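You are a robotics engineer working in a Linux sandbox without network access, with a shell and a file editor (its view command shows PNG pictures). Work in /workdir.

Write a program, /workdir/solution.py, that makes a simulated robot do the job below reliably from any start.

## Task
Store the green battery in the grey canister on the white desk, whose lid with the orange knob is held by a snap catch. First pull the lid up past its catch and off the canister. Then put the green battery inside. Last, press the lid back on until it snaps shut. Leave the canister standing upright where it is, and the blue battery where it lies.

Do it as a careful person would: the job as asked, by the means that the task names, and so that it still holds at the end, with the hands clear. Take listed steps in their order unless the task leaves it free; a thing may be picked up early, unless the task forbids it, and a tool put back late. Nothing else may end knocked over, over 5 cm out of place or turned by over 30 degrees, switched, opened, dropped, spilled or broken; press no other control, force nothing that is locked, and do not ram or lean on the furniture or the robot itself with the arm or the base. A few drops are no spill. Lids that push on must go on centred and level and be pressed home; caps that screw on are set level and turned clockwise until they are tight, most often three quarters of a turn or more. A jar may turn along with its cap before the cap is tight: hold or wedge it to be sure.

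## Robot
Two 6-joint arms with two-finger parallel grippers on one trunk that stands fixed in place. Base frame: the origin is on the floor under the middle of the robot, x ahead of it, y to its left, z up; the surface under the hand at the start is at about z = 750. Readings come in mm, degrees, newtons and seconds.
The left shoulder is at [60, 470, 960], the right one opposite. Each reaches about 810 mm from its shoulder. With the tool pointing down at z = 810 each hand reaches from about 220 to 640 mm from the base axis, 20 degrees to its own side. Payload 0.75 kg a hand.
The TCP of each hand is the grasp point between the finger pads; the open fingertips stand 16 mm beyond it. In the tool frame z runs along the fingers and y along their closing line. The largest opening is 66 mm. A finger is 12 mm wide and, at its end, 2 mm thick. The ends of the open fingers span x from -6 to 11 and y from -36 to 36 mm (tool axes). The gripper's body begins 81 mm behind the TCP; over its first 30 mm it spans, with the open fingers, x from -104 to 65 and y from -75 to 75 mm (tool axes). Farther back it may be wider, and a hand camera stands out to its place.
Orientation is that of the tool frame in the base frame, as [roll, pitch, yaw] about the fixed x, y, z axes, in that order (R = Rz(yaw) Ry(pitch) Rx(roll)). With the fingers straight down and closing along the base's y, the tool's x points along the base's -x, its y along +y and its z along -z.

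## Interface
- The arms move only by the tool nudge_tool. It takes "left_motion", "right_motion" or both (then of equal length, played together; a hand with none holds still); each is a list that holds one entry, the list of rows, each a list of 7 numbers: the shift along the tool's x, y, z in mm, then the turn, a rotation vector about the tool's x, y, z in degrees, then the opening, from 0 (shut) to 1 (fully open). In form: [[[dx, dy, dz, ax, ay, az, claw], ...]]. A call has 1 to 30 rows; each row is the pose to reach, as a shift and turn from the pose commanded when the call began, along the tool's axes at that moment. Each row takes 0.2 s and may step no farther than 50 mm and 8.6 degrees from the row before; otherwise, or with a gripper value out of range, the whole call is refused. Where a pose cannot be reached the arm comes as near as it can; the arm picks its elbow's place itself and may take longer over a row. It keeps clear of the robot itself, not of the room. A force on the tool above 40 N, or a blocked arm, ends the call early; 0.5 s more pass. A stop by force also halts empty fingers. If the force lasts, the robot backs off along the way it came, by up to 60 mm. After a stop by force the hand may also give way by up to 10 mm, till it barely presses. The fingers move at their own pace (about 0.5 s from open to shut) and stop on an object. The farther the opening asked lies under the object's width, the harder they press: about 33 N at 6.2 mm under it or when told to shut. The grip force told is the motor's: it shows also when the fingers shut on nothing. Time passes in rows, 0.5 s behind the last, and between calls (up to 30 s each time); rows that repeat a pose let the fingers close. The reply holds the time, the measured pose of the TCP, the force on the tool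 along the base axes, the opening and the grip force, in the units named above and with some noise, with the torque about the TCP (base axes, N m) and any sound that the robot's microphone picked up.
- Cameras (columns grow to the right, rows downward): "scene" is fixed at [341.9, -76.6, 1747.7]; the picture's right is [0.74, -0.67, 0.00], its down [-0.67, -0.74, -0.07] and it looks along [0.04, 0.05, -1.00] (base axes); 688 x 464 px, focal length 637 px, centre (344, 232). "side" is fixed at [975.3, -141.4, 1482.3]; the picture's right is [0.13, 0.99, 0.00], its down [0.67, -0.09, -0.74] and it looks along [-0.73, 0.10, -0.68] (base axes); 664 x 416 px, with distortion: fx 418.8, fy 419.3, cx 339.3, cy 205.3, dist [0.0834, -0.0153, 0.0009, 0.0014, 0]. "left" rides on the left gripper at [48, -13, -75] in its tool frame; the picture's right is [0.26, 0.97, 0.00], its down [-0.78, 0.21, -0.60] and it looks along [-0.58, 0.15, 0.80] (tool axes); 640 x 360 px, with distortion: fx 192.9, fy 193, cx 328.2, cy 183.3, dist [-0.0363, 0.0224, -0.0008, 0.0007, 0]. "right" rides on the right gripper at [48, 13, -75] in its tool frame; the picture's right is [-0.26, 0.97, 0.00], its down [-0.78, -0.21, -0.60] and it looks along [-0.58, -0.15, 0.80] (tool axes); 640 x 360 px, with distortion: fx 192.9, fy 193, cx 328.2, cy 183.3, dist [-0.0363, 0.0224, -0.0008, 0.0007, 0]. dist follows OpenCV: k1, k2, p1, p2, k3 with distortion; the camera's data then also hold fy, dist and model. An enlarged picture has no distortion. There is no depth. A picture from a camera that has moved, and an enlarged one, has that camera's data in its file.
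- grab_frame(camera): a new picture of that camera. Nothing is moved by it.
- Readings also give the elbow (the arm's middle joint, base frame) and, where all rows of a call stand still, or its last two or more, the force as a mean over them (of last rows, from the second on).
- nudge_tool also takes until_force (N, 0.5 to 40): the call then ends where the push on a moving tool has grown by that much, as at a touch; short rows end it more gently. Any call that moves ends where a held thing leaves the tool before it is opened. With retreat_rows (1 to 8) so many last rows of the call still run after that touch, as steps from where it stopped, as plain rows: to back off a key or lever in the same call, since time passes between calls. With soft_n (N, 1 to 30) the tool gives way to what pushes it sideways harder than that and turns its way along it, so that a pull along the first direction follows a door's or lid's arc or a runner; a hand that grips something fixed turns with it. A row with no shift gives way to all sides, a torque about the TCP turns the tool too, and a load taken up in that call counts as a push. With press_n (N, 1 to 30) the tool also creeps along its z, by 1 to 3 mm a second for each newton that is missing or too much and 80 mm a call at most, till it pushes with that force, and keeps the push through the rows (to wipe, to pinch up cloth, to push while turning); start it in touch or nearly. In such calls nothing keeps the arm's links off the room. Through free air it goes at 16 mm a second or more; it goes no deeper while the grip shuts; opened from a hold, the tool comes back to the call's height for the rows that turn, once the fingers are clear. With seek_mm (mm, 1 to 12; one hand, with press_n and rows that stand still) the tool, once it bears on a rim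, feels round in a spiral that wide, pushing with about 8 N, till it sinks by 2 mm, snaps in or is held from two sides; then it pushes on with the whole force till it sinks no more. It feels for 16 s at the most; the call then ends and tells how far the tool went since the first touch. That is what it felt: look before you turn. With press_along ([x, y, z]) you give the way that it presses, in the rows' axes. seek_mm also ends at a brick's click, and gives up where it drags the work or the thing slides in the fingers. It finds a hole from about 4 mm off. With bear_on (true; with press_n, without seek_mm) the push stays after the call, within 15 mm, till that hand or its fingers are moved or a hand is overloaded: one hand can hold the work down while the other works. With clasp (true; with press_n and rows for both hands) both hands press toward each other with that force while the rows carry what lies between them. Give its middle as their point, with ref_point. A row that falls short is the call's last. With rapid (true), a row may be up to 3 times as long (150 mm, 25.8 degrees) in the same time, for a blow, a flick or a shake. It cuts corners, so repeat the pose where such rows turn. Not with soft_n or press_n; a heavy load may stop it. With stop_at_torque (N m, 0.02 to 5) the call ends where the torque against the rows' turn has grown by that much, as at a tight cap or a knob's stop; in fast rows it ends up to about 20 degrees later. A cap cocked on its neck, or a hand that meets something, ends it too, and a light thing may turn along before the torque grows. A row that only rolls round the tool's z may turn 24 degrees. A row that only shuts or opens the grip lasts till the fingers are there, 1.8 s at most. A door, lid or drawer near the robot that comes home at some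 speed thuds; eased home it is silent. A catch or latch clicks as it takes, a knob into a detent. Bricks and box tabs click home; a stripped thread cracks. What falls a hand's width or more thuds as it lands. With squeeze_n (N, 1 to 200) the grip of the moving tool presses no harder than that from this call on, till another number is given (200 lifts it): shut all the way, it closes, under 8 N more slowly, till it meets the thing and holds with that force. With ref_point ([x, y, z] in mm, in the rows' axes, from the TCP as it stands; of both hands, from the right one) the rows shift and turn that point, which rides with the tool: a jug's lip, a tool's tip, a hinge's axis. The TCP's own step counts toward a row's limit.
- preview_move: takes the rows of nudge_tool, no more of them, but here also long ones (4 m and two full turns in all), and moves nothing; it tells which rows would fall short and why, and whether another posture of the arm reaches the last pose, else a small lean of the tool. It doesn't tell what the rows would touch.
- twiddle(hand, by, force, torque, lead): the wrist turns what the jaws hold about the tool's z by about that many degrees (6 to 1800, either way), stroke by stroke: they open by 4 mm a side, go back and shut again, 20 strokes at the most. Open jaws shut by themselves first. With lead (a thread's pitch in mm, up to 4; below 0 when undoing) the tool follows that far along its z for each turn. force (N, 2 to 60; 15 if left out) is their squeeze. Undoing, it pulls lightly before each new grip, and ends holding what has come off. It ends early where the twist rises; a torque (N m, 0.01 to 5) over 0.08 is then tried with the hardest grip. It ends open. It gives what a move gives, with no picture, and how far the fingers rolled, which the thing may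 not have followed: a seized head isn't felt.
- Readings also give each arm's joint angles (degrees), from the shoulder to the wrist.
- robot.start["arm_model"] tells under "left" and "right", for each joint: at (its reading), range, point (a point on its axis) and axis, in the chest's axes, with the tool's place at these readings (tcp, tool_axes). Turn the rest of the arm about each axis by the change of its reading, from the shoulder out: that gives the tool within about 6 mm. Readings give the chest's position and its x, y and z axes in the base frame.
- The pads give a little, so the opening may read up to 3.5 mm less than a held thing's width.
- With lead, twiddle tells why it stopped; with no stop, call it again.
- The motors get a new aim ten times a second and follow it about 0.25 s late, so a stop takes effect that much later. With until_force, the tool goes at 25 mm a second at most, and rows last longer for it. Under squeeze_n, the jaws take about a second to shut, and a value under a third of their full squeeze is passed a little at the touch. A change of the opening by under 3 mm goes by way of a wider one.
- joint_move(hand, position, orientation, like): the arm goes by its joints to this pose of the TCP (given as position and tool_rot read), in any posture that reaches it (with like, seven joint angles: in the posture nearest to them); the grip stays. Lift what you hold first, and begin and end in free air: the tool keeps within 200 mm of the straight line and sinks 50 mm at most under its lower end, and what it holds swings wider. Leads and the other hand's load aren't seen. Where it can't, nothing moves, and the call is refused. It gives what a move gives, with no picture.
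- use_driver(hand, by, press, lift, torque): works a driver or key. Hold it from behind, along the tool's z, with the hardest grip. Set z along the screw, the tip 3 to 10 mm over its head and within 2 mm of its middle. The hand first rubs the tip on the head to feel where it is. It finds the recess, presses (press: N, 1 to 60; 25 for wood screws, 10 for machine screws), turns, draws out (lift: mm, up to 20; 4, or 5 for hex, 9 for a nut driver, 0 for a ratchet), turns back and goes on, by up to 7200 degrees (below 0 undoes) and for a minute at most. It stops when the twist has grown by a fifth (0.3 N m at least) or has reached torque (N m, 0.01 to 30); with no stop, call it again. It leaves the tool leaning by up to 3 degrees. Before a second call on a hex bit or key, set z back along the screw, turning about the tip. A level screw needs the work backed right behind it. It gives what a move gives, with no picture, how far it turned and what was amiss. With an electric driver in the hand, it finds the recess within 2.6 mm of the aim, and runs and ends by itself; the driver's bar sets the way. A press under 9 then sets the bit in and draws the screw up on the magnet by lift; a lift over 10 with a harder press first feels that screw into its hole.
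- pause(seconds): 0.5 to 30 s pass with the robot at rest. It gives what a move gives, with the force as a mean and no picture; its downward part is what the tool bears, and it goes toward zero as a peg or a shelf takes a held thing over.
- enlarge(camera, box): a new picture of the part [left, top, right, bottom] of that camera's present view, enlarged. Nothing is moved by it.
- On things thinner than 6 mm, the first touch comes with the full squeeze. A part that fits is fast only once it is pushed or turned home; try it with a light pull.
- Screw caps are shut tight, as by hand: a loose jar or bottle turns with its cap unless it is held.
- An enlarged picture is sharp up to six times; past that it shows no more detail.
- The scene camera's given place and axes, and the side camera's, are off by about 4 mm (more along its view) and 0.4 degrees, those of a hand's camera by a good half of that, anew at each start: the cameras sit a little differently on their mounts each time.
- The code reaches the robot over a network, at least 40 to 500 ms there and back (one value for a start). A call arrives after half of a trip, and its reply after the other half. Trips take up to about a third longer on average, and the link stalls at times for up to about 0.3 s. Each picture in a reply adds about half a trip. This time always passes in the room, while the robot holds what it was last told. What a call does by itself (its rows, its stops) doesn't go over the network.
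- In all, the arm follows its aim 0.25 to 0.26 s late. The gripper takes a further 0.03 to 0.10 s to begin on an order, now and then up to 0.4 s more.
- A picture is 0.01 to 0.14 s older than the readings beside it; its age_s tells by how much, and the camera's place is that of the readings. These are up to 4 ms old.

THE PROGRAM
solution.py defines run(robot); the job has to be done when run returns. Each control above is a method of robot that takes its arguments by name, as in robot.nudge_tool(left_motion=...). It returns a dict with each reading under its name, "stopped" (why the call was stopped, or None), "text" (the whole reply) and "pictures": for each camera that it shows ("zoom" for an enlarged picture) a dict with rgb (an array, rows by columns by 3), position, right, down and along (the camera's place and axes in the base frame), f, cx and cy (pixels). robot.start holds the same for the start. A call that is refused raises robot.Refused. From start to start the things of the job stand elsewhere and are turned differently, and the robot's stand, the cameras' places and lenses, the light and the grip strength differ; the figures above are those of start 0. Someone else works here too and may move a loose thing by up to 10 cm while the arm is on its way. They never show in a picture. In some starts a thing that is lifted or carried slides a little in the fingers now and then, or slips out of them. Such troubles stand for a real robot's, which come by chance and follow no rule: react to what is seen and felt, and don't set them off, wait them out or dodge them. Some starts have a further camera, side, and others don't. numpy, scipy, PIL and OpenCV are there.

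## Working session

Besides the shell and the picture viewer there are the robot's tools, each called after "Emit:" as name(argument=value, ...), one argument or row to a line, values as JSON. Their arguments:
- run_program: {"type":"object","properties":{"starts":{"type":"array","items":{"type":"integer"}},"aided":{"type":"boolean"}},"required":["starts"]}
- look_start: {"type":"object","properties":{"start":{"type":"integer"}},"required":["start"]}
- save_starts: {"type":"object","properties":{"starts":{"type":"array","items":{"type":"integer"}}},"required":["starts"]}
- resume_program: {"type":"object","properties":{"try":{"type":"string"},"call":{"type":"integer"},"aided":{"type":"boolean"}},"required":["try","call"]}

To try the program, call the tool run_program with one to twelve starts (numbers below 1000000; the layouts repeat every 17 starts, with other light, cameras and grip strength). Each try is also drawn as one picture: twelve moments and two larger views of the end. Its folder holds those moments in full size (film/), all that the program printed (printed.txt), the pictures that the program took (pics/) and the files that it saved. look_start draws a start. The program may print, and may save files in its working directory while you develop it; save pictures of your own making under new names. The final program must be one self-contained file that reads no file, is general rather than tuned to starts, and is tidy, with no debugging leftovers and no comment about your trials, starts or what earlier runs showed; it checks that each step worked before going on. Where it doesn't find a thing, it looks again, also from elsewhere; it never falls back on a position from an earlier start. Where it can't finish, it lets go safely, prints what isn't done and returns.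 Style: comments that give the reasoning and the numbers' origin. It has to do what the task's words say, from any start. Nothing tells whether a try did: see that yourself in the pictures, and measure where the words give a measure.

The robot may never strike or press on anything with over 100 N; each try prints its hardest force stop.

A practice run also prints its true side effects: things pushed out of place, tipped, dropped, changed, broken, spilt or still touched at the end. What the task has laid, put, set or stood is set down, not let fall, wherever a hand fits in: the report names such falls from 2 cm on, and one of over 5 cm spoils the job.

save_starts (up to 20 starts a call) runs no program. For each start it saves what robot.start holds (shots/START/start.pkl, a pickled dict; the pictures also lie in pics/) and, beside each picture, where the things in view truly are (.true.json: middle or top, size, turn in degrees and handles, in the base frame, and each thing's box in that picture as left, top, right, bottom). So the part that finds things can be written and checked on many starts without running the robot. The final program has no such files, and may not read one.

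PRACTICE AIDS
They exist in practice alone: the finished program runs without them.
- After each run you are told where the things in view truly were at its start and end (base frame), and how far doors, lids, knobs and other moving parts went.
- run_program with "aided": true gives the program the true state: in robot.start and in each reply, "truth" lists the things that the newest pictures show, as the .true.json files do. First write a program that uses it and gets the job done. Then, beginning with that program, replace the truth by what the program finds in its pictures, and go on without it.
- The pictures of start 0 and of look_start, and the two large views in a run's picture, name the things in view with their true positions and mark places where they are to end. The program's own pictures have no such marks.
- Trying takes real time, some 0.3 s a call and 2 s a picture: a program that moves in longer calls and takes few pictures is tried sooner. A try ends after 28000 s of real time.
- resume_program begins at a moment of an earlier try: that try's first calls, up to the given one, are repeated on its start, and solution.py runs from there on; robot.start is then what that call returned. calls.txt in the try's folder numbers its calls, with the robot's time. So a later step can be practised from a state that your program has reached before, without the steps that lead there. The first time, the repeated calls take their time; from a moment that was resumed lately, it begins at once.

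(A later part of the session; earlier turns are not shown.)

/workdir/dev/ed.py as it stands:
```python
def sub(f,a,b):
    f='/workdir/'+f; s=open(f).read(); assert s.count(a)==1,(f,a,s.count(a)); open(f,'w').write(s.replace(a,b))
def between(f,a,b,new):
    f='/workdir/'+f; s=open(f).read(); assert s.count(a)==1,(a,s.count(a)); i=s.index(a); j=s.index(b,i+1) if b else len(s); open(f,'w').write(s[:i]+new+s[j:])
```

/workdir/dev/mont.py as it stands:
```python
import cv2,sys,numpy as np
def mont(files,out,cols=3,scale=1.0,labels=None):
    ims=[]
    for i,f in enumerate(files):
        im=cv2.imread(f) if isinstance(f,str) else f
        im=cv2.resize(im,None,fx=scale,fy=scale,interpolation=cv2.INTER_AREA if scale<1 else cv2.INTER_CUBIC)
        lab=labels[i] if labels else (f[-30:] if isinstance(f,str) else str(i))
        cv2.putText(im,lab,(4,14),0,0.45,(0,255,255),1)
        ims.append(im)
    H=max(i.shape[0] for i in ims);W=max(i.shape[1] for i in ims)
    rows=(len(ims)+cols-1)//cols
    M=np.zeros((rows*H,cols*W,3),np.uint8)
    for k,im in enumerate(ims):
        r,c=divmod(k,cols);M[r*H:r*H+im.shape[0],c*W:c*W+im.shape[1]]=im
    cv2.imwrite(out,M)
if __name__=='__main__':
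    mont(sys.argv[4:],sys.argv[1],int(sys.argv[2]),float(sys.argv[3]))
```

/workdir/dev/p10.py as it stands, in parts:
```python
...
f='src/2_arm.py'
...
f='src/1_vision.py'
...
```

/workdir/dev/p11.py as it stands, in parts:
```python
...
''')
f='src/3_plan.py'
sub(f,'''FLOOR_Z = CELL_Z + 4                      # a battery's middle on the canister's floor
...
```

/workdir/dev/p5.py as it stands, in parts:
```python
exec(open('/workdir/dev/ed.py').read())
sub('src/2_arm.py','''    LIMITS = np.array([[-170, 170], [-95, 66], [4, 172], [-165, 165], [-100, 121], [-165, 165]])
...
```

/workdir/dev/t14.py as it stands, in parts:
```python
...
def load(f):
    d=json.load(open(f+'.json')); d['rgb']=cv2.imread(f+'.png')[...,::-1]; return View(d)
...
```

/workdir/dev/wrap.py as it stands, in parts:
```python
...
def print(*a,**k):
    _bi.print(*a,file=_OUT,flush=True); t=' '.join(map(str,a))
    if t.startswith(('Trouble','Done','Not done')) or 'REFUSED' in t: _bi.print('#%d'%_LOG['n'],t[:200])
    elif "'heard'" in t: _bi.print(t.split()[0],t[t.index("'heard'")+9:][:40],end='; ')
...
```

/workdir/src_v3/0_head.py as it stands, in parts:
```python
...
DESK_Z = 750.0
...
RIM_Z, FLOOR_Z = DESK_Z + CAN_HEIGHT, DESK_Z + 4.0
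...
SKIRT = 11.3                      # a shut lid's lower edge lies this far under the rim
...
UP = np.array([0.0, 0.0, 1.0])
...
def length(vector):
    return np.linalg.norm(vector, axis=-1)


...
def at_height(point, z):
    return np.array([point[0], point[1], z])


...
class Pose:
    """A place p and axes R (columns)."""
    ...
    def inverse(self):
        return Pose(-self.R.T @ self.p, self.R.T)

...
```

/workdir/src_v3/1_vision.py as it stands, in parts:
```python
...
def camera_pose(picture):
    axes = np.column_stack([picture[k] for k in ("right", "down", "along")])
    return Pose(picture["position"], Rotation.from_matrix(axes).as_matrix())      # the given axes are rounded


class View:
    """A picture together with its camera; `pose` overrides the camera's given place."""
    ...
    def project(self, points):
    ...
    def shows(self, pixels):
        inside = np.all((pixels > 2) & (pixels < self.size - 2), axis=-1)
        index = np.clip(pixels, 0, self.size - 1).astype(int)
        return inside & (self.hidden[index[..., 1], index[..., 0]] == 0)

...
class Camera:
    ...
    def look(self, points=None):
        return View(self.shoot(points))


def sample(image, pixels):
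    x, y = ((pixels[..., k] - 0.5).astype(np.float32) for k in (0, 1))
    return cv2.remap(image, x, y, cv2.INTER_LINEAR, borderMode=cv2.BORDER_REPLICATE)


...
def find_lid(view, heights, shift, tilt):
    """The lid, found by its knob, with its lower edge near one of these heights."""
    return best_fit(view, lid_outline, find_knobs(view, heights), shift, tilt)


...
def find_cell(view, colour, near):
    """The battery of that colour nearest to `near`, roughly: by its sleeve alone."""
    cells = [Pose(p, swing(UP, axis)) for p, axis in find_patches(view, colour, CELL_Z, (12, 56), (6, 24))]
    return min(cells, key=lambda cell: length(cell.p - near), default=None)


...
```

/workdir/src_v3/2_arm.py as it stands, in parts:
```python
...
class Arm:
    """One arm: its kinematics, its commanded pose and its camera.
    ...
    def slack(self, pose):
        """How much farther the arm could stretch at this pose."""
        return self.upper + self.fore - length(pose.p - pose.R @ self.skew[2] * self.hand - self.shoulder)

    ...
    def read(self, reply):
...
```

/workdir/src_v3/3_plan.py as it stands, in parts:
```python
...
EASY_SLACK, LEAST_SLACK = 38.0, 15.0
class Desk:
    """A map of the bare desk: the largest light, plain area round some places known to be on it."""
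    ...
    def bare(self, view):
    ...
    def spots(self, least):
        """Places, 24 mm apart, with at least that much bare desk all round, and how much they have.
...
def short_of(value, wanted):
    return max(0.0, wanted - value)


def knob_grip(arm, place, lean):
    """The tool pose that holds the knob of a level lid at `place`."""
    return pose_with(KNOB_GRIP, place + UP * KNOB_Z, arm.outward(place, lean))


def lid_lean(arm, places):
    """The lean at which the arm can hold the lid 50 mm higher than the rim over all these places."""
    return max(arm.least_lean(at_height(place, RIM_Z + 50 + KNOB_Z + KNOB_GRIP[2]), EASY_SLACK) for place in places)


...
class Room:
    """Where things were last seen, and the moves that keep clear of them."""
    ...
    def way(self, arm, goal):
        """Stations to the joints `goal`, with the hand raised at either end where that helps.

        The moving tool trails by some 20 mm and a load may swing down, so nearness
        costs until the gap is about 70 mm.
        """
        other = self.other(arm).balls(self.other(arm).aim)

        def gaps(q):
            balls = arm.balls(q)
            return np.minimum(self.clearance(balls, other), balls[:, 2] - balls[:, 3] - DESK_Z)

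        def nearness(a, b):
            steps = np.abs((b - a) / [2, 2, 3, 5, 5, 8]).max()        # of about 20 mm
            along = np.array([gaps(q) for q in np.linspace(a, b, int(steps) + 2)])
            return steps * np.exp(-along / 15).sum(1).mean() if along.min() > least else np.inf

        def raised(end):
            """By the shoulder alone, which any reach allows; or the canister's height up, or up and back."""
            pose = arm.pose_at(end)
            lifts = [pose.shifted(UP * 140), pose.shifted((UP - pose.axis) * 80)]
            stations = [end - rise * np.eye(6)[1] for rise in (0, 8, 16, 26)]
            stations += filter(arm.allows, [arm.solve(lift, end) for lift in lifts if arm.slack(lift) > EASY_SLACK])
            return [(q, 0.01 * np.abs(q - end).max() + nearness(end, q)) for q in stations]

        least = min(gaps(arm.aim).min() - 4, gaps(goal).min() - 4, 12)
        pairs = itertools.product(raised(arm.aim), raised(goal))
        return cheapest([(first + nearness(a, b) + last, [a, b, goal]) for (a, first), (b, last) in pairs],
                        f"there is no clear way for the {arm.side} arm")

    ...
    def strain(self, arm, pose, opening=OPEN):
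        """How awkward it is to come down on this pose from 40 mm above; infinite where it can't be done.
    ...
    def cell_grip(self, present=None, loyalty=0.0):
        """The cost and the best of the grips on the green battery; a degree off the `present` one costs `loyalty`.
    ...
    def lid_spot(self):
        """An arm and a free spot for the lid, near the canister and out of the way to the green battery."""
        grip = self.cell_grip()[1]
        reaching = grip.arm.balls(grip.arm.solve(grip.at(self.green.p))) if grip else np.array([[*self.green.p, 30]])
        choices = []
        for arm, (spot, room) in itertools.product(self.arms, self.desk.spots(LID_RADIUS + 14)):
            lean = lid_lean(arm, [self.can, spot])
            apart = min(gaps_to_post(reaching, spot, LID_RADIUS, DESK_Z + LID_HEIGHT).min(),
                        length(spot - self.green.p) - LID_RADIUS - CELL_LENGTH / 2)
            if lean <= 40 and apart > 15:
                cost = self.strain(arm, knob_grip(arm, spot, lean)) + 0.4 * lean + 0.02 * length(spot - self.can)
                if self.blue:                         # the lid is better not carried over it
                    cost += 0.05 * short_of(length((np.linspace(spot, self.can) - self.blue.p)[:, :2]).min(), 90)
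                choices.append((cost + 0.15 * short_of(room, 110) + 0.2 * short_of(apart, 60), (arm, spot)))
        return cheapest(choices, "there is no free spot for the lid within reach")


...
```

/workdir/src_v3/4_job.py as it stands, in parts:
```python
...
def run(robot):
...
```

View /workdir/runs/040_start149010/film.png

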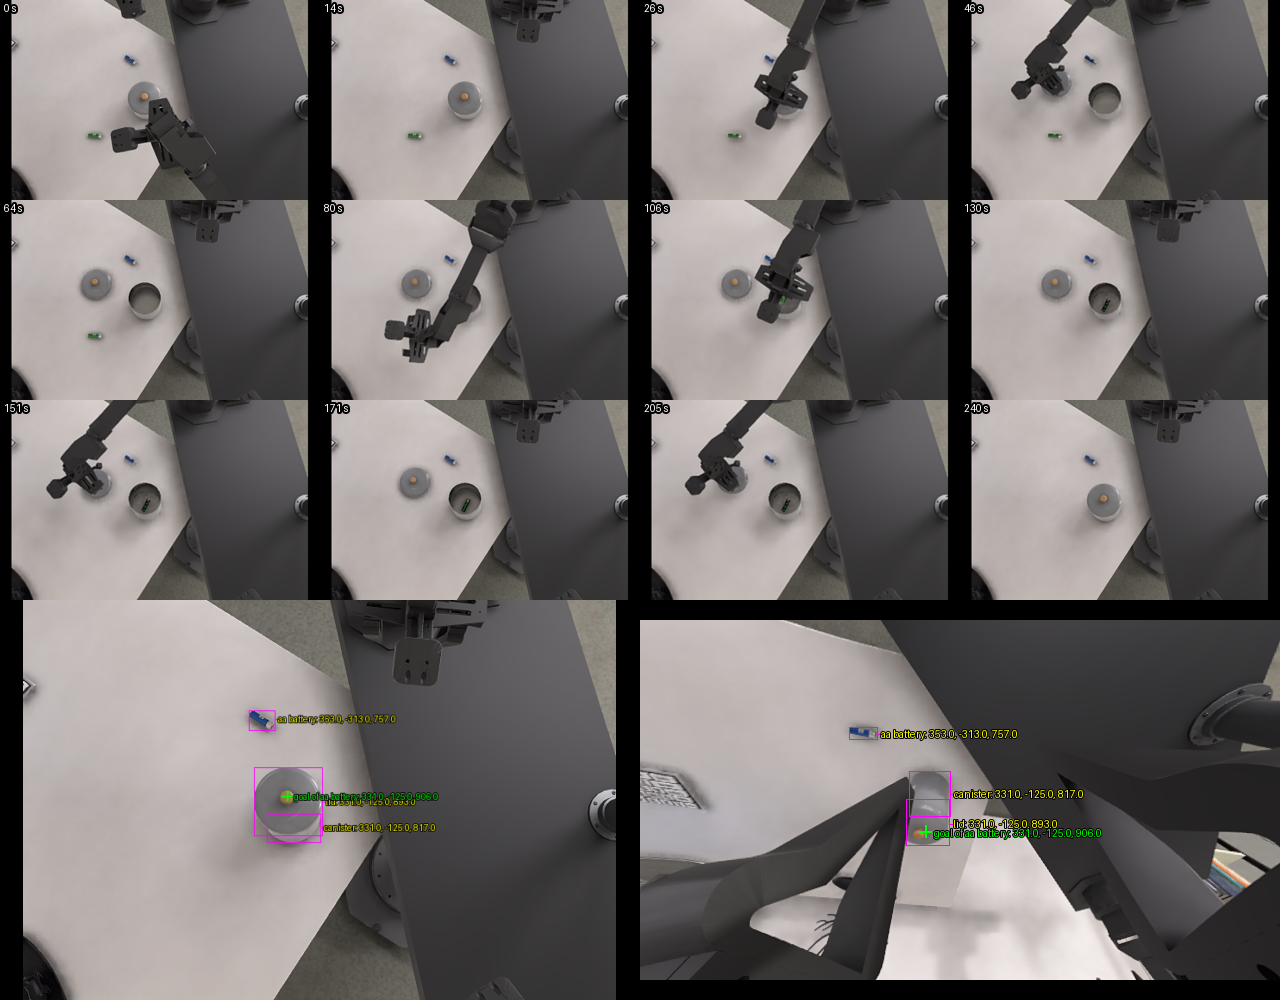

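View /workdir/runs/040_start135008/film.png

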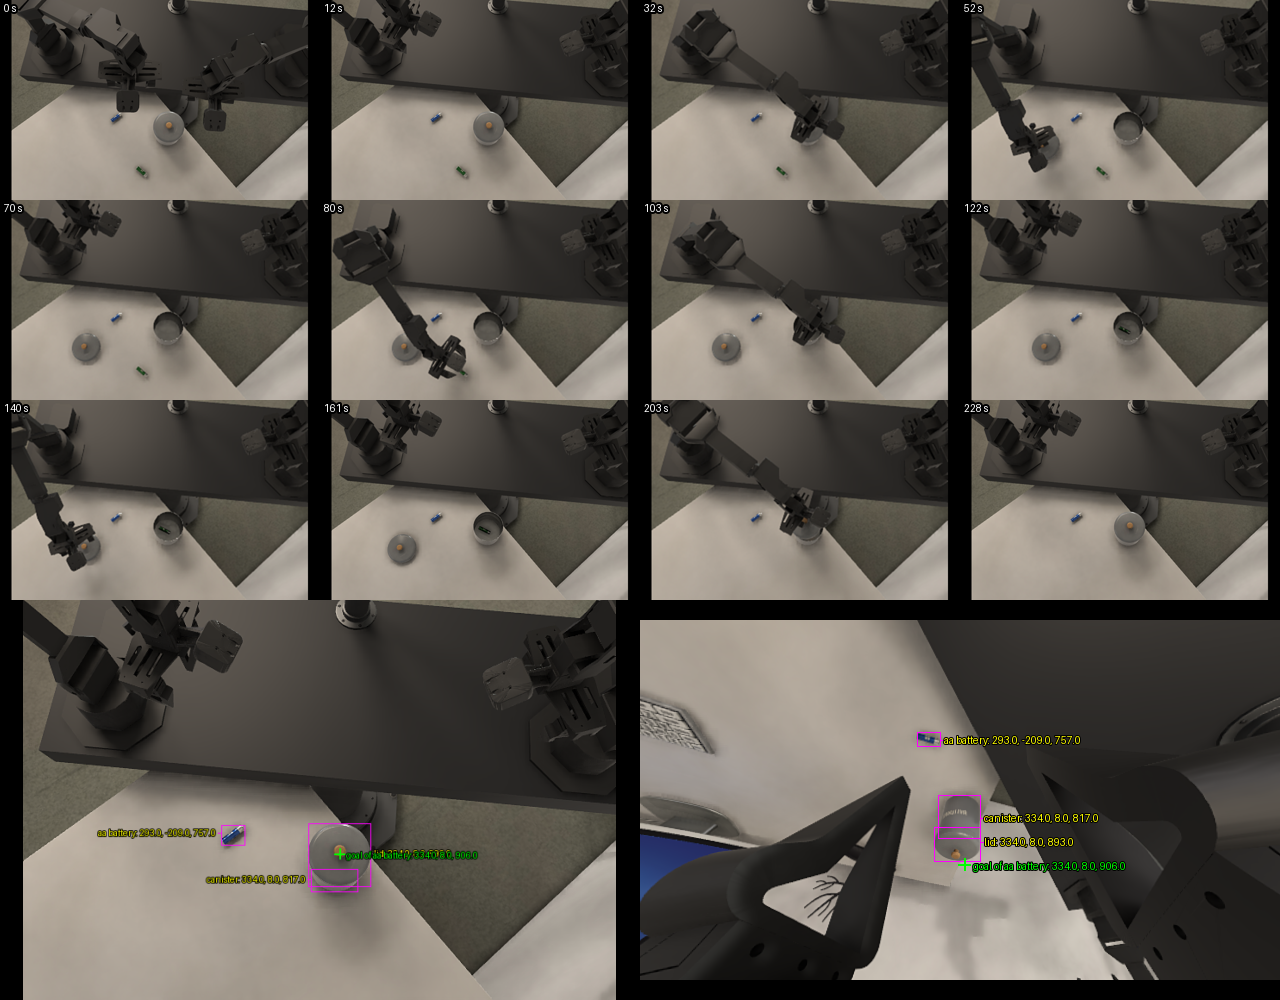

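Emit:
run_program(
  starts=[184015,191016,198017,205018,212019,219020,226021,233022,240023,247024,254025,261026],
  aided=false,
)

```text
start 184015: the program ran to its end; ended at 165 s after 124 calls; force stops 0; side effects: none; picture: runs/041_start184015/film.png
truly, at the start (base frame, mm): canister middle [352.0, -74.0, 817.0], turned -139.0 degrees; aa battery middle [521.0, -68.0, 757.0], turned 31.0 degrees; lid middle [352.0, -74.0, 893.0], turned -139.0 degrees; aa battery middle [358.0, -318.0, 757.0], turned -45.0 degrees
truly, at the end (base frame, mm): canister middle [354.0, -72.0, 817.0], turned -138.0 degrees; aa battery middle [361.0, -66.0, 761.0], turned 50.0 degrees; lid middle [354.0, -72.0, 893.0], turned -139.0 degrees; aa battery middle [358.0, -318.0, 757.0], turned -45.0 degrees
truly, parts that move: ctrl key slides from 0 (shut) to 2 (open) mm: -0 at the start, -0 to -0 on the way, -0 at the end; shift key slides from 0 (shut) to 2 (open) mm: -0 at the start, -0 to -0 on the way, -0 at the end; caps key slides from 0 (shut) to 2 (open) mm: -0 at the start, -0 to -0 on the way, -0 at the end; tab key slides from 0 (shut) to 2 (open) mm: -0 at the start, -0 to -0 on the way, -0 at the end; esc key slides from 0 (shut) to 2 (open) mm: -0 at the start, -0 to -0 on the way, -0 at the end; letter a key slides from 0 (shut) to 2 (open) mm: -0 at the start, -0 to -0 on the way, -0 at the end; one key slides from 0 (shut) to 2 (open) mm: -0 at the start, -0 to -0 on the way, -0 at the end; letter q key slides from 0 (shut) to 2 (open) mm: -0 at the start, -0 to -0 on the way, -0 at the end
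Done: the green battery is in the canister and the lid has snapped shut.

start 191016: the program ran to its end; ended at 274 s after 164 calls; force stops 0; side effects: none; picture: runs/041_start191016/film.png
truly, at the start (base frame, mm): canister middle [383.0, -63.0, 817.0], turned 46.0 degrees; aa battery middle [562.0, 39.0, 757.0], turned -162.0 degrees; lid middle [383.0, -63.0, 893.0], turned 46.0 degrees; aa battery middle [337.0, -165.0, 757.0], turned -45.0 degrees
truly, at the end (base frame, mm): canister middle [384.0, -61.0, 817.0], turned 48.0 degrees; aa battery middle [382.0, -70.0, 761.0], turned -119.0 degrees; lid middle [384.0, -61.0, 893.0], turned 49.0 degrees; aa battery middle [337.0, -165.0, 757.0], turned -45.0 degrees
truly, parts that move: ctrl key slides from 0 (shut) to 2 (open) mm: -0 at the start, -0 to -0 on the way, -0 at the end; shift key slides from 0 (shut) to 2 (open) mm: -0 at the start, -0 to -0 on the way, -0 at the end; caps key slides from 0 (shut) to 2 (open) mm: -0 at the start, -0 to -0 on the way, -0 at the end; tab key slides from 0 (shut) to 2 (open) mm: -0 at the start, -0 to -0 on the way, -0 at the end; alt key slides from 0 (shut) to 2 (open) mm: -0 at the start, -0 to -0 on the way, -0 at the end
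Done: the green battery is in the canister and the lid has snapped shut.

start 198017: the program ran to its end; ended at 166 s after 128 calls; force stops 0; side effects: none; picture: runs/041_start198017/film.png
truly, at the start (base frame, mm): canister middle [294.0, -88.0, 817.0], turned 63.0 degrees; aa battery middle [521.0, 36.0, 757.0], turned -81.0 degrees; lid middle [294.0, -88.0, 893.0], turned 63.0 degrees; aa battery middle [231.0, -192.0, 757.0], turned -45.0 degrees
truly, at the end (base frame, mm): canister middle [296.0, -84.0, 817.0], turned 63.0 degrees; aa battery middle [300.0, -84.0, 761.0], turned -120.0 degrees; lid middle [296.0, -84.0, 893.0], turned 63.0 degrees; aa battery middle [231.0, -192.0, 757.0], turned -45.0 degrees
Done: the green battery is in the canister and the lid has snapped shut.

start 205018: the program ran to its end; ended at 243 s after 170 calls; force stops 0; side effects: none; picture: runs/041_start205018/film.png
truly, at the start (base frame, mm): canister middle [327.0, -106.0, 817.0], turned 113.0 degrees; aa battery middle [452.0, -33.0, 757.0], turned -112.0 degrees; lid middle [327.0, -106.0, 893.0], turned 113.0 degrees; aa battery middle [258.0, -244.0, 757.0], turned -45.0 degrees
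truly, at the end (base frame, mm): canister middle [328.0, -105.0, 817.0], turned 113.0 degrees; aa battery middle [319.0, -117.0, 761.0], turned 58.0 degrees; lid middle [328.0, -105.0, 893.0], turned 112.0 degrees; aa battery middle [258.0, -244.0, 757.0], turned -45.0 degrees
truly, parts that move: ctrl key slides from 0 (shut) to 2 (open) mm: -0 at the start, -0 to -0 on the way, -0 at the end; shift key slides from 0 (shut) to 2 (open) mm: -0 at the start, -0 to -0 on the way, -0 at the end
Done: the green battery is in the canister and the lid has snapped shut.

start 212019: the program ran to its end; ended at 209 s after 160 calls; force stops 0; side effects: none; picture: runs/041_start212019/film.png
truly, at the start (base frame, mm): canister middle [337.0, 0.0, 817.0], turned 5.0 degrees; aa battery middle [547.0, 20.0, 757.0], turned -176.0 degrees; lid middle [337.0, 0.0, 893.0], turned 5.0 degrees; aa battery middle [333.0, -169.0, 757.0], turned -45.0 degrees
truly, at the end (base frame, mm): canister middle [339.0, 5.0, 817.0], turned 4.0 degrees; aa battery middle [334.0, 9.0, 761.0], turned 118.0 degrees; lid middle [339.0, 5.0, 893.0], turned 5.0 degrees; aa battery middle [333.0, -169.0, 757.0], turned -45.0 degrees
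truly, parts that move: esc key slides from 0 (shut) to 2 (open) mm: -0 at the start, -0 to -0 on the way, -0 at the end; caps key slides from 0 (shut) to 2 (open) mm: -0 at the start, -0 to -0 on the way, -0 at the end; tab key slides from 0 (shut) to 2 (open) mm: -0 at the start, -0 to -0 on the way, -0 at the end; one key slides from 0 (shut) to 2 (open) mm: -0 at the start, -0 to -0 on the way, -0 at the end; letter q key slides from 0 (shut) to 2 (open) mm: -0 at the start, -0 to -0 on the way, -0 at the end; ctrl key slides from 0 (shut) to 2 (open) mm: -0 at the start, -0 to -0 on the way, -0 at the end; shift key slides from 0 (shut) to 2 (open) mm: -0 at the start, -0 to -0 on the way, -0 at the end; letter a key slides from 0 (shut) to 2 (open) mm: -0 at the start, -0 to -0 on the way, -0 at the end
Trouble: the battery has slid in the fingers.
Done: the green battery is in the canister and the lid has snapped shut.

start 219020: the program ran to its end; ended at 255 s after 159 calls; force stops 0; side effects: none; picture: runs/041_start219020/film.png
truly, at the start (base frame, mm): canister middle [315.0, -18.0, 817.0], turned -149.0 degrees; aa battery middle [557.0, 107.0, 757.0], turned -113.0 degrees; lid middle [315.0, -18.0, 893.0], turned -149.0 degrees; aa battery middle [202.0, -163.0, 757.0], turned -45.0 degrees
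truly, at the end (base frame, mm): canister middle [318.0, -11.0, 817.0], turned -149.0 degrees; aa battery middle [319.0, -7.0, 761.0], turned -67.0 degrees; aa battery middle [202.0, -163.0, 757.0], turned -45.0 degrees; lid middle [318.0, -11.0, 893.0], turned -114.0 degrees
Trouble: the right arm's move ended early: the lid slipped out of the fingers.
Done: the green battery is in the canister and the lid has snapped shut.

start 226021: the program ran to its end; ended at 77 s after 60 calls; force stops 0; side effects: none; picture: runs/041_start226021/film.png
truly, at the start (base frame, mm): canister middle [469.0, 57.0, 817.0], turned -174.0 degrees; aa battery middle [582.0, 136.0, 757.0], turned 134.0 degrees; lid middle [469.0, 57.0, 893.0], turned -174.0 degrees; aa battery middle [337.0, -166.0, 757.0], turned -45.0 degrees
truly, at the end (base frame, mm): canister middle [469.0, 57.0, 817.0], turned -174.0 degrees; aa battery middle [582.0, 136.0, 757.0], turned 134.0 degrees; aa battery middle [337.0, -166.0, 757.0], turned -45.0 degrees; lid middle [469.0, 57.0, 893.0], turned -174.0 degrees
Trouble: there is no free spot for the lid within reach.
Trouble: there is no free spot for the lid within reach.
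Trouble: there is no free spot for the lid within reach.
Trouble: there is no free spot for the lid within reach.
Trouble: there is no free spot for the lid within reach.
Trouble: there is no free spot for the lid within reach.
Trouble: there is no free spot for the lid within reach.
Trouble: there is no free spot for the lid within reach.
Not done: the lid is not off the canister; the green battery is not in the canister; the lid is not snapped back on.

start 233022: the program ran to its end; ended at 171 s after 126 calls; force stops 0; side effects: none; picture: runs/041_start233022/film.png
truly, at the start (base frame, mm): canister middle [236.0, 65.0, 817.0], turned -177.0 degrees; aa battery middle [308.0, 289.0, 757.0], turned 76.0 degrees; lid middle [236.0, 65.0, 893.0], turned -177.0 degrees
truly, at the end (base frame, mm): canister middle [238.0, 63.0, 817.0], turned -176.0 degrees; aa battery middle [242.0, 59.0, 761.0], turned 113.0 degrees; lid middle [238.0, 63.0, 893.0], turned -176.0 degrees
truly, parts that move: ctrl key slides from 0 (shut) to 2 (open) mm: -0 at the start, -0 to -0 on the way, -0 at the end; shift key slides from 0 (shut) to 2 (open) mm: -0 at the start, -0 to -0 on the way, -0 at the end; caps key slides from 0 (shut) to 2 (open) mm: -0 at the start, -0 to -0 on the way, -0 at the end; tab key slides from 0 (shut) to 2 (open) mm: -0 at the start, -0 to -0 on the way, -0 at the end; esc key slides from 0 (shut) to 2 (open) mm: -0 at the start, -0 to -0 on the way, -0 at the end
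Done: the green battery is in the canister and the lid has snapped shut.

start 240023: the program ran to its end; ended at 289 s after 165 calls; force stops 0; side effects: none; picture: runs/041_start240023/film.png
truly, at the start (base frame, mm): canister middle [433.0, -62.0, 817.0], turned -67.0 degrees; aa battery middle [592.0, -67.0, 757.0], turned -172.0 degrees; lid middle [433.0, -62.0, 893.0], turned -67.0 degrees; aa battery middle [259.0, -290.0, 757.0], turned -45.0 degrees
truly, at the end (base frame, mm): canister middle [434.0, -60.0, 817.0], turned -67.0 degrees; aa battery middle [439.0, -54.0, 761.0], turned -128.0 degrees; aa battery middle [259.0, -290.0, 757.0], turned -45.0 degrees; lid middle [434.0, -60.0, 893.0], turned -68.0 degrees
truly, parts that move: ctrl key slides from 0 (shut) to 2 (open) mm: -0 at the start, -0 to -0 on the way, -0 at the end; shift key slides from 0 (shut) to 2 (open) mm: -0 at the start, -0 to -0 on the way, -0 at the end; caps key slides from 0 (shut) to 2 (open) mm: -0 at the start, -0 to -0 on the way, -0 at the end; tab key slides from 0 (shut) to 2 (open) mm: -0 at the start, -0 to -0 on the way, -0 at the end; esc key slides from 0 (shut) to 2 (open) mm: -0 at the start, -0 to -0 on the way, -0 at the end; alt key slides from 0 (shut) to 2 (open) mm: -0 at the start, -0 to -0 on the way, -0 at the end; one key slides from 0 (shut) to 2 (open) mm: -0 at the start, -0 to -0 on the way, -0 at the end; letter a key slides from 0 (shut) to 2 (open) mm: -0 at the start, -0 to -0 on the way, -0 at the end
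Trouble: the battery has slid in the fingers.
Done: the green battery is in the canister and the lid has snapped shut.

start 247024: the program ran to its end; ended at 167 s after 135 calls; force stops 0; side effects: none; picture: runs/041_start247024/film.png
truly, at the start (base frame, mm): canister middle [313.0, -38.0, 817.0], turned 88.0 degrees; aa battery middle [525.0, -17.0, 757.0], turned 67.0 degrees; lid middle [313.0, -38.0, 893.0], turned 88.0 degrees; aa battery middle [233.0, -264.0, 757.0], turned -45.0 degrees
truly, at the end (base frame, mm): canister middle [312.0, -40.0, 817.0], turned 87.0 degrees; aa battery middle [308.0, -49.0, 761.0], turned 57.0 degrees; lid middle [312.0, -40.0, 893.0], turned 88.0 degrees; aa battery middle [233.0, -264.0, 757.0], turned -45.0 degrees
Done: the green battery is in the canister and the lid has snapped shut.

start 254025: the program ran to its end; ended at 203 s after 127 calls; force stops 0; side effects: none; picture: runs/041_start254025/film.png
truly, at the start (base frame, mm): canister middle [333.0, 5.0, 817.0], turned -14.0 degrees; aa battery middle [496.0, -79.0, 757.0], turned -124.0 degrees; lid middle [333.0, 5.0, 893.0], turned -14.0 degrees; aa battery middle [293.0, -209.0, 757.0], turned -45.0 degrees
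truly, at the end (base frame, mm): canister middle [335.0, 8.0, 817.0], turned -14.0 degrees; aa battery middle [335.0, 8.0, 761.0], turned -111.0 degrees; aa battery middle [293.0, -209.0, 757.0], turned -45.0 degrees; lid middle [335.0, 8.0, 893.0], turned -14.0 degrees
truly, parts that move: ctrl key slides from 0 (shut) to 2 (open) mm: -0 at the start, -0 to -0 on the way, -0 at the end; shift key slides from 0 (shut) to 2 (open) mm: -0 at the start, -0 to -0 on the way, -0 at the end; caps key slides from 0 (shut) to 2 (open) mm: -0 at the start, -0 to -0 on the way, -0 at the end; tab key slides from 0 (shut) to 2 (open) mm: -0 at the start, -0 to -0 on the way, -0 at the end; esc key slides from 0 (shut) to 2 (open) mm: -0 at the start, -0 to -0 on the way, -0 at the end; alt key slides from 0 (shut) to 2 (open) mm: -0 at the start, -0 to -0 on the way, -0 at the end; letter a key slides from 0 (shut) to 2 (open) mm: -0 at the start, -0 to -0 on the way, -0 at the end; letter z key slides from 0 (shut) to 2 (open) mm: -0 at the start, -0 to -0 on the way, -0 at the end
Done: the green battery is in the canister and the lid has snapped shut.

start 261026: the program ran to its end; ended at 170 s after 127 calls; force stops 0; side effects: none; picture: runs/041_start261026/film.png
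truly, at the start (base frame, mm): canister middle [294.0, -86.0, 817.0], turned -98.0 degrees; aa battery middle [488.0, -18.0, 757.0], turned -169.0 degrees; lid middle [294.0, -86.0, 893.0], turned -98.0 degrees; aa battery middle [267.0, -235.0, 757.0], turned -45.0 degrees
truly, at the end (base frame, mm): canister middle [296.0, -84.0, 817.0], turned -98.0 degrees; aa battery middle [297.0, -83.0, 761.0], turned -123.0 degrees; lid middle [296.0, -84.0, 893.0], turned -98.0 degrees; aa battery middle [267.0, -235.0, 757.0], turned -45.0 degrees
truly, parts that move: ctrl key slides from 0 (shut) to 2 (open) mm: -0 at the start, -0 to -0 on the way, -0 at the end; caps key slides from 0 (shut) to 2 (open) mm: -0 at the start, -0 to -0 on the way, -0 at the end
Done: the green battery is in the canister and the lid has snapped shut.
```

```bash
cd /workdir && ls runs/041_start226021/pics | head -24 | tr '\n' ' '; cat dev/refit.py; cat > dev/t21.py <<'E'
exec(open('dev/refit.py').read())
import json
from PIL import Image
def pic(f):
    d=json.load(open(f[:-4]+'.json')); d['rgb']=np.array(Image.open(f).convert('RGB')); return d
d='runs/041_start226021/pics/'
fs=sorted(glob.glob(d+'*.png')); print([f.split('/')[-1] for f in fs[:12]])
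print(json.load(open(fs[0][:-4]+'.json')).keys())
E
python dev/t21.py; grep -n "desk.png" -B8 -A3 dev/wrap.py
```

```text
000_left.json 000_left.png 000_right.json 000_right.png 000_scene.json 000_scene.png 000_side.json 000_side.png 007_scene.json 007_scene.png 008_zoom.json 008_zoom.png 009_scene.json 009_scene.png 010_scene.json 010_scene.png 012_left.json 012_left.png 015_scene.json 015_scene.png 016_zoom.json 016_zoom.png 017_scene.json 017_scene.png """helpers to replay logged fits"""
import pickle,glob,numpy as np
exec(''.join(open(f).read() for f in sorted(glob.glob('/workdir/src/[0-9]*.py'))))
np.set_printoptions(suppress=True,precision=1,linewidth=170)
import sys; sys.path.insert(0,'/workdir/dev')
from mont import mont
def view_of(f):
    rgb=cv2.imdecode(f['png'],1)[...,::-1]
    v=View(dict(rgb=rgb,f=f['focal'][0],fy=f['focal'][1],cx=f['centre'][0],cy=f['centre'][1],dist=f['dist']),Pose(*f['cam']))
    v.hidden=cv2.imdecode(f['hid'],0); return v
def draw(view,outline,pose):
    im=np.ascontiguousarray(view.rgb[...,::-1]).astype(np.uint8)
    px=view.project(pose.apply(np.concatenate(outline(view,pose))))
    for p,ok in zip(px,view.shows(px)): cv2.circle(im,tuple(np.round((np.clip(p,-99,9999)-.5)*8).astype(int).tolist()),8,(0,0,255) if ok else(255,0,0),-1,cv2.LINE_AA,3)
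    return im
def fits(pattern,name):
    for d in sorted(glob.glob('/workdir/runs/'+pattern)):
        try: L=pickle.load(open(d+'/log.pkl','rb'))
        except Exception: continue
        if isinstance(L,dict):
            for f in L.get('fits',[]):
                if f['name'].startswith(name): yield d,f
['000_left.png', '000_right.png', '000_scene.png', '000_side.png', '007_scene.png', '008_zoom.png', '009_scene.png', '010_scene.png', '012_left.png', '015_scene.png', '016_zoom.png', '017_scene.png']
dict_keys(['position', 'right', 'down', 'along', 'f', 'cx', 'cy', 'fy', 'dist', 'model', 'age_s'])
70-_trace(Job,'press_lid',lambda s,r:(r,))
71-_trace(Job,'cell_inside',lambda s,r:(r,))
72-_trace(Arm,'level',lambda s,r:(r.p,'skew',turn_vector(s.skew)))
73-_trace(Arm,'set_down',lambda s,r:(r.p,))
74-_desk=Desk.__init__
75-def _desk2(s,v,h,places):
76-    _desk(s,v,h,places); px=v.project(s.points)
77-    im=np.where(v.shows(px)[...,None],sample(v.rgb,px),0.8*sample(h.rgb,h.project(s.points)))[...,::-1].astype(np.uint8).copy(); im[s.room>0,0]//=2
78:    cv2.imwrite('desk.png',im[::-1])
79-Desk.__init__=_desk2
80-_trace(Room,'lid_spot',lambda s,r:(r[0].side,r[1],lid_lean(r[0],[s.can,r[1]])))
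81-_run=run
```

```bash
cd /workdir && cat > dev/desks.py <<'E'
exec(open('dev/refit.py').read())
import json,os
from PIL import Image
class R: pass
def pic(f):
    d=json.load(open(f[:-4]+'.json')); d['rgb']=np.array(Image.open(f).convert('RGB')); return d
_r=R(); _r.start=pickle.load(open('shots/0/start.pkl','rb'))
def inputs(run):
    """scene view, hand view and room as they were when the desk was mapped"""
    fs=[f for f in sorted(glob.glob(run+'/pics/*.png')) if '/000_' not in f]
    k=next(i for i,f in enumerate(fs) if f.endswith(('left.png','right.png')))
    assert fs[k-1].endswith('scene.png') and fs[k-2].endswith('scene.png')
    v=View(pic(fs[k-1])); hp=pic(fs[k])
    arms=[Arm(_r,'left',[]),Arm(_r,'right',[])]; room=Room(arms)
    lid=find_lid(View(pic(fs[1])),[RIM_Z-SKIRT],5,5); c=find_cell(v,'green',lid.p)
    room.lid=Pose(at_height(lid.p,RIM_Z-SKIRT)); room.can=room.lid.p+UP*SKIRT; room.green=c; room.blue=find_cell(v,'blue',room.can)
    a=arms[fs[k].endswith('right.png')]; a.reading=camera_pose(hp)@a.mount.inverse(); a.camera.shoot=lambda *x:hp; h=a.look()
    for a in arms: a.aim=a.rest.copy()
    return v,h,room
def desk_image(s,v,h):
    px=v.project(s.points)
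    im=np.where(v.shows(px)[...,None],sample(v.rgb,px),0.8*sample(h.rgb,h.project(s.points)))[...,::-1].astype(np.uint8).copy(); im[s.room>0,0]//=2
    return im[::-1]
E
cat > dev/t21.py <<'E'
exec(open('dev/desks.py').read())
v,h,room=inputs('runs/041_start226021')
d=Desk(v,h,[room.can,room.green.p])
ims=[desk_image(d,v,h)]
for w in (v,h):
    im=sample(w.rgb,w.project(d.points))[...,::-1].astype(np.uint8).copy(); im[d.bare(w),0]//=2; im[~w.shows(w.project(d.points))]=0; ims.append(im[::-1])
top=np.hstack([cv2.resize(i,(440,440)) for i in ims])
bot=np.hstack([cv2.resize(v.rgb[...,::-1],(620,418)),cv2.resize(h.rgb[...,::-1],(700,418))]).astype(np.uint8)
cv2.imwrite('/tmp/d.png',np.vstack([top,bot])); print(d.room.max())
E
python dev/t21.py
```

```text
160.0
```

View /tmp/d.png

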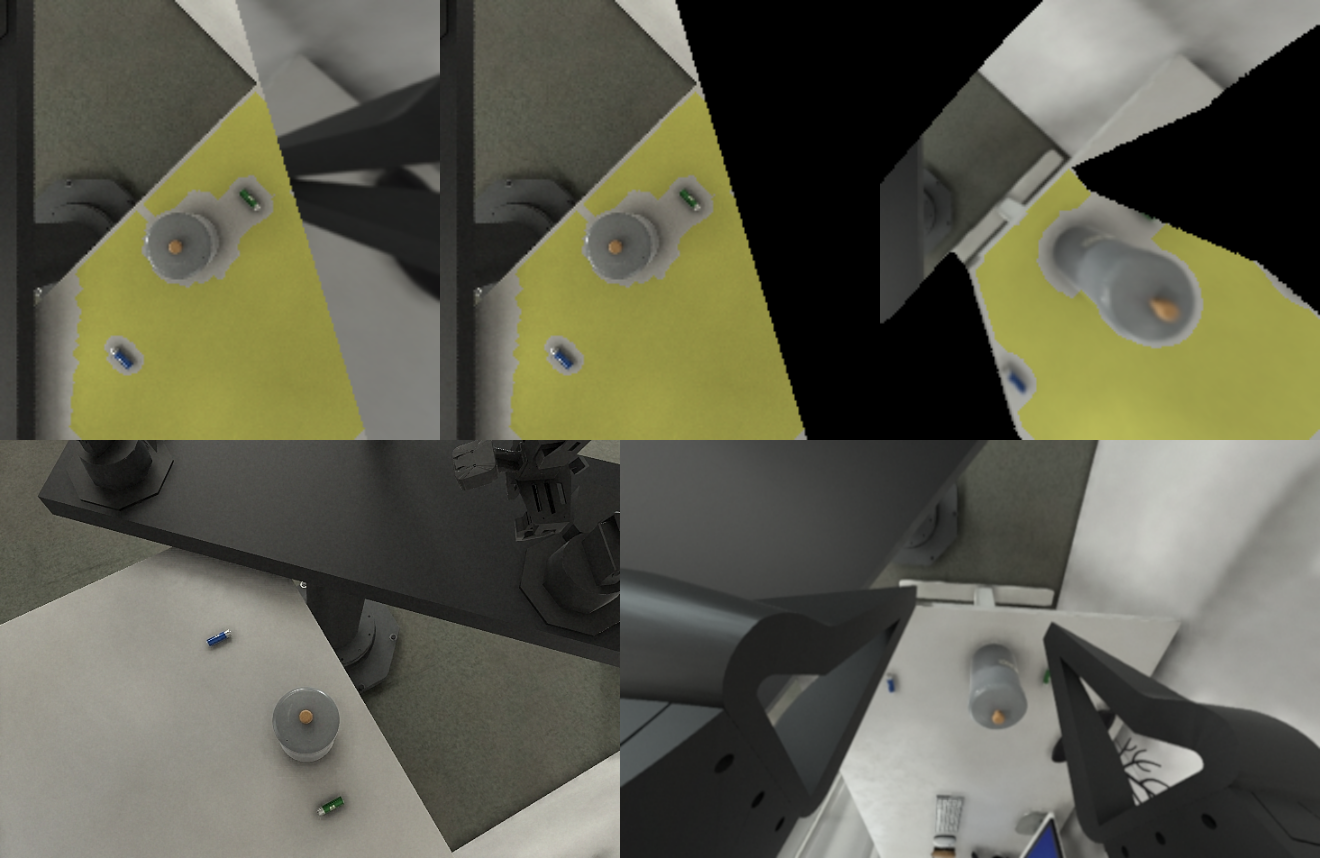

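```bash
cd /workdir && for f in runs/0[23]*/trace.txt; do n=$(echo $f | sed -E 's/.*start([0-9]+).*/\1/'); echo "$((n%17)) $n $(grep -m1 'lid_spot' $f | cut -d'<' -f3)"; done | sort -n | awk '$NF>=26' | tr '\n' ';'; cat > dev/t22.py <<'E'
exec(open('dev/desks.py').read())
v,h,room=inputs('runs/041_start226021')
room.desk=Desk(v,h,[room.can,room.green.p]); print(room.can,room.green.p)
for arm in room.arms:
    print(arm.side,'can lean',lid_lean(arm,[room.can]))
    for l in range(20,64,6): print('  ',l,[round(arm.slack(knob_grip(arm,at_height(room.can,z),l))) for z in (RIM_Z-SKIRT,RIM_Z+32,RIM_Z+50)])
    rows=[(lid_lean(arm,[s]),s[:2].round(),r) for s,r in room.desk.spots(70)]
    rows.sort(key=lambda r:length(r[1]-arm.shoulder[:2]))
    for r in rows[:4]: print('  ',r,[round(arm.slack(knob_grip(arm,at_height(r[1],z),36))) for z in (DESK_Z,RIM_Z+32)])
E
python dev/t22.py
```

```text
3 7330 ;3 7330 ;5 10494 ;5 10494 ;6 6  lid_spot right [596.5 -80.9 750. ] 38;6 6  lid_spot right [596.5 -80.9 750. ] 38;[471.4  58.9 885. ] [579.5 141.2 757. ]
left can lean 16
   20 [72, 59, 52]
   26 [94, 81, 74]
   32 [115, 102, 96]
   38 [136, 123, 117]
   44 [155, 143, 137]
   50 [173, 162, 157]
   56 [189, 180, 175]
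   62 [203, 195, 191]
   (42, array([ 441., -104.]), np.float64(78.587530817554)) [37, 14]
   (42, array([ 465., -104.]), np.float64(76.0)) [23, 1]
   (42, array([ 441., -128.]), np.float64(71.55417527999327)) [17, -5]
   (42, array([ 489., -104.]), np.float64(79.6994353806851)) [9, -13]
right can lean 42
   20 [-13, -25, -30]
   26 [8, -3, -9]
   32 [29, 18, 13]
   38 [49, 39, 34]
   44 [68, 59, 54]
   50 [86, 77, 72]
   56 [102, 94, 90]
   62 [115, 109, 105]
   (0, array([ 465., -176.]), np.float64(88.0)) [225, 192]
   (0, array([ 441., -128.]), np.float64(71.55417527999327)) [214, 181]
   (0, array([ 465., -152.]), np.float64(88.36288813749809)) [211, 179]
   (0, array([ 489., -176.]), np.float64(112.0)) [206, 174]
```

```bash
cd /workdir && python - <<'E'
exec(open('dev/ed.py').read())
sub('src/3_plan.py','''            if lean <= 40 and apart > 15:
                cost = self.strain(arm, knob_grip(arm, spot, lean)) + 0.4 * lean + 0.02 * length(spot - self.can)
''','''            slack = min(arm.slack(knob_grip(arm, at_height(place, RIM_Z + 40), lean)) for place in (self.can, spot))
            if slack > LEAST_SLACK and apart > 15:
                cost = self.strain(arm, knob_grip(arm, spot, lean)) + 0.4 * lean + 0.02 * length(spot - self.can)
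                cost += short_of(slack, EASY_SLACK)
''')
E
cat > dev/t23.py <<'E'
exec(open('dev/desks.py').read())
from multiprocessing import Pool
def one(run):
    n=int(run.split('start')[1])
    try: v,h,room=inputs(run)
    except Exception as e: return n%17,n,'skip '+repr(e)[:30]
    room.desk=Desk(v,h,[room.can,room.green.p]); seen=[]
    g=globals(); old=g['cheapest']
    g['cheapest']=lambda c,m:(seen.append(c),old(c,m))[1]
    try: arm,spot=room.lid_spot()
    except Trouble as t: return n%17,n,str(t)
    finally: g['cheapest']=old
    c=[x[0] for x in seen[0] if x[0]<np.inf]
    room.lid=Pose(spot); cost,gr=room.cell_grip()
    return n%17,n,'%s%d n%d c%.0f|g%.0f'%(arm.side[0],lid_lean(arm,[spot,room.can]),len(c),min(c),cost)
runs=sorted(glob.glob('runs/03[1-9]_*')+glob.glob('runs/04*_*'))
runs=[r for r in runs if os.path.isdir(r+'/pics')]
with Pool(os.cpu_count()) as p: res=p.map(one,runs)
for L in range(17): print(L,'; '.join(r[2] for r in res if r[0]==L))
E
nproc; time python dev/t23.py
```

```text
2
0 r12 n103 c10|g66; r8 n89 c8|g63; r10 n78 c9|g64; r10 n87 c9|g64; r10 n119 c9|g64; r10 n93 c9|g65
1 r0 n90 c5|g47; r0 n15 c7|g46; r0 n89 c5|g47; r0 n77 c5|g47; r0 n95 c5|g47
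2 r0 n132 c5|g39; r0 n87 c5|g39; r0 n99 c5|g39; r0 n105 c5|g39; r0 n120 c5|g39
3 l0 n109 c5|g41; l0 n128 c5|g39; l0 n128 c5|g39; l0 n132 c5|g40; l0 n122 c5|g40; l0 n120 c5|g40; l0 n127 c5|g40
4 r0 n77 c5|g55; r0 n77 c5|g55; r0 n22 c8|g55; r0 n22 c8|g55; r0 n20 c10|g55; r2 n29 c9|g55
5 r0 n61 c5|g40; r0 n60 c5|g40; r0 n110 c5|g41; skip StopIteration(); r0 n108 c5|g40; r0 n108 c5|g40; r0 n90 c5|g41
6 l18 n51 c19|g44; l16 n43 c17|g44; l20 n48 c20|g44; l16 n56 c18|g44; r42 n45 c23|g45
7 r0 n50 c6|g49; r0 n113 c6|g47; r0 n107 c6|g47; r0 n53 c6|g48
8 r0 n47 c5|g46; r0 n47 c5|g46; r0 n117 c5|g45; r0 n117 c5|g45; r0 n121 c5|g45; r0 n124 c5|g46
9 r0 n104 c5|g48; r0 n24 c5|g48; r0 n111 c5|g46; r0 n93 c5|g48; r0 n32 c5|g48; r0 n107 c5|g46
10 r0 n83 c6|g40; r0 n108 c5|g40; r0 n84 c5|g41; r0 n80 c7|g40
11 r8 n29 c10|g42; r12 n56 c12|g41; l8 n102 c10|g42; r8 n24 c10|g41; r8 n58 c10|g42
12 r10 n87 c9|g49; r4 n94 c7|g50; r4 n94 c7|g50; r10 n93 c9|g49; r8 n92 c9|g49
13 r0 n44 c6|g43; r0 n85 c6|g43; r0 n33 c6|g43; r0 n83 c6|g43; r0 n86 c6|g44
14 r0 n110 c5|g39; r0 n64 c5|g39; r0 n95 c5|g39; r0 n114 c5|g39; r0 n59 c7|g40
15 r0 n18 c7|g55; r0 n96 c5|g55; r0 n38 c6|g57; r0 n31 c7|g55; r0 n39 c5|g55
16 r0 n109 c6|g40; r0 n153 c7|g41; r0 n161 c6|g40; r0 n129 c6|g40
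real	1m6.218s
user	2m2.572s
sys	0m4.085s
```

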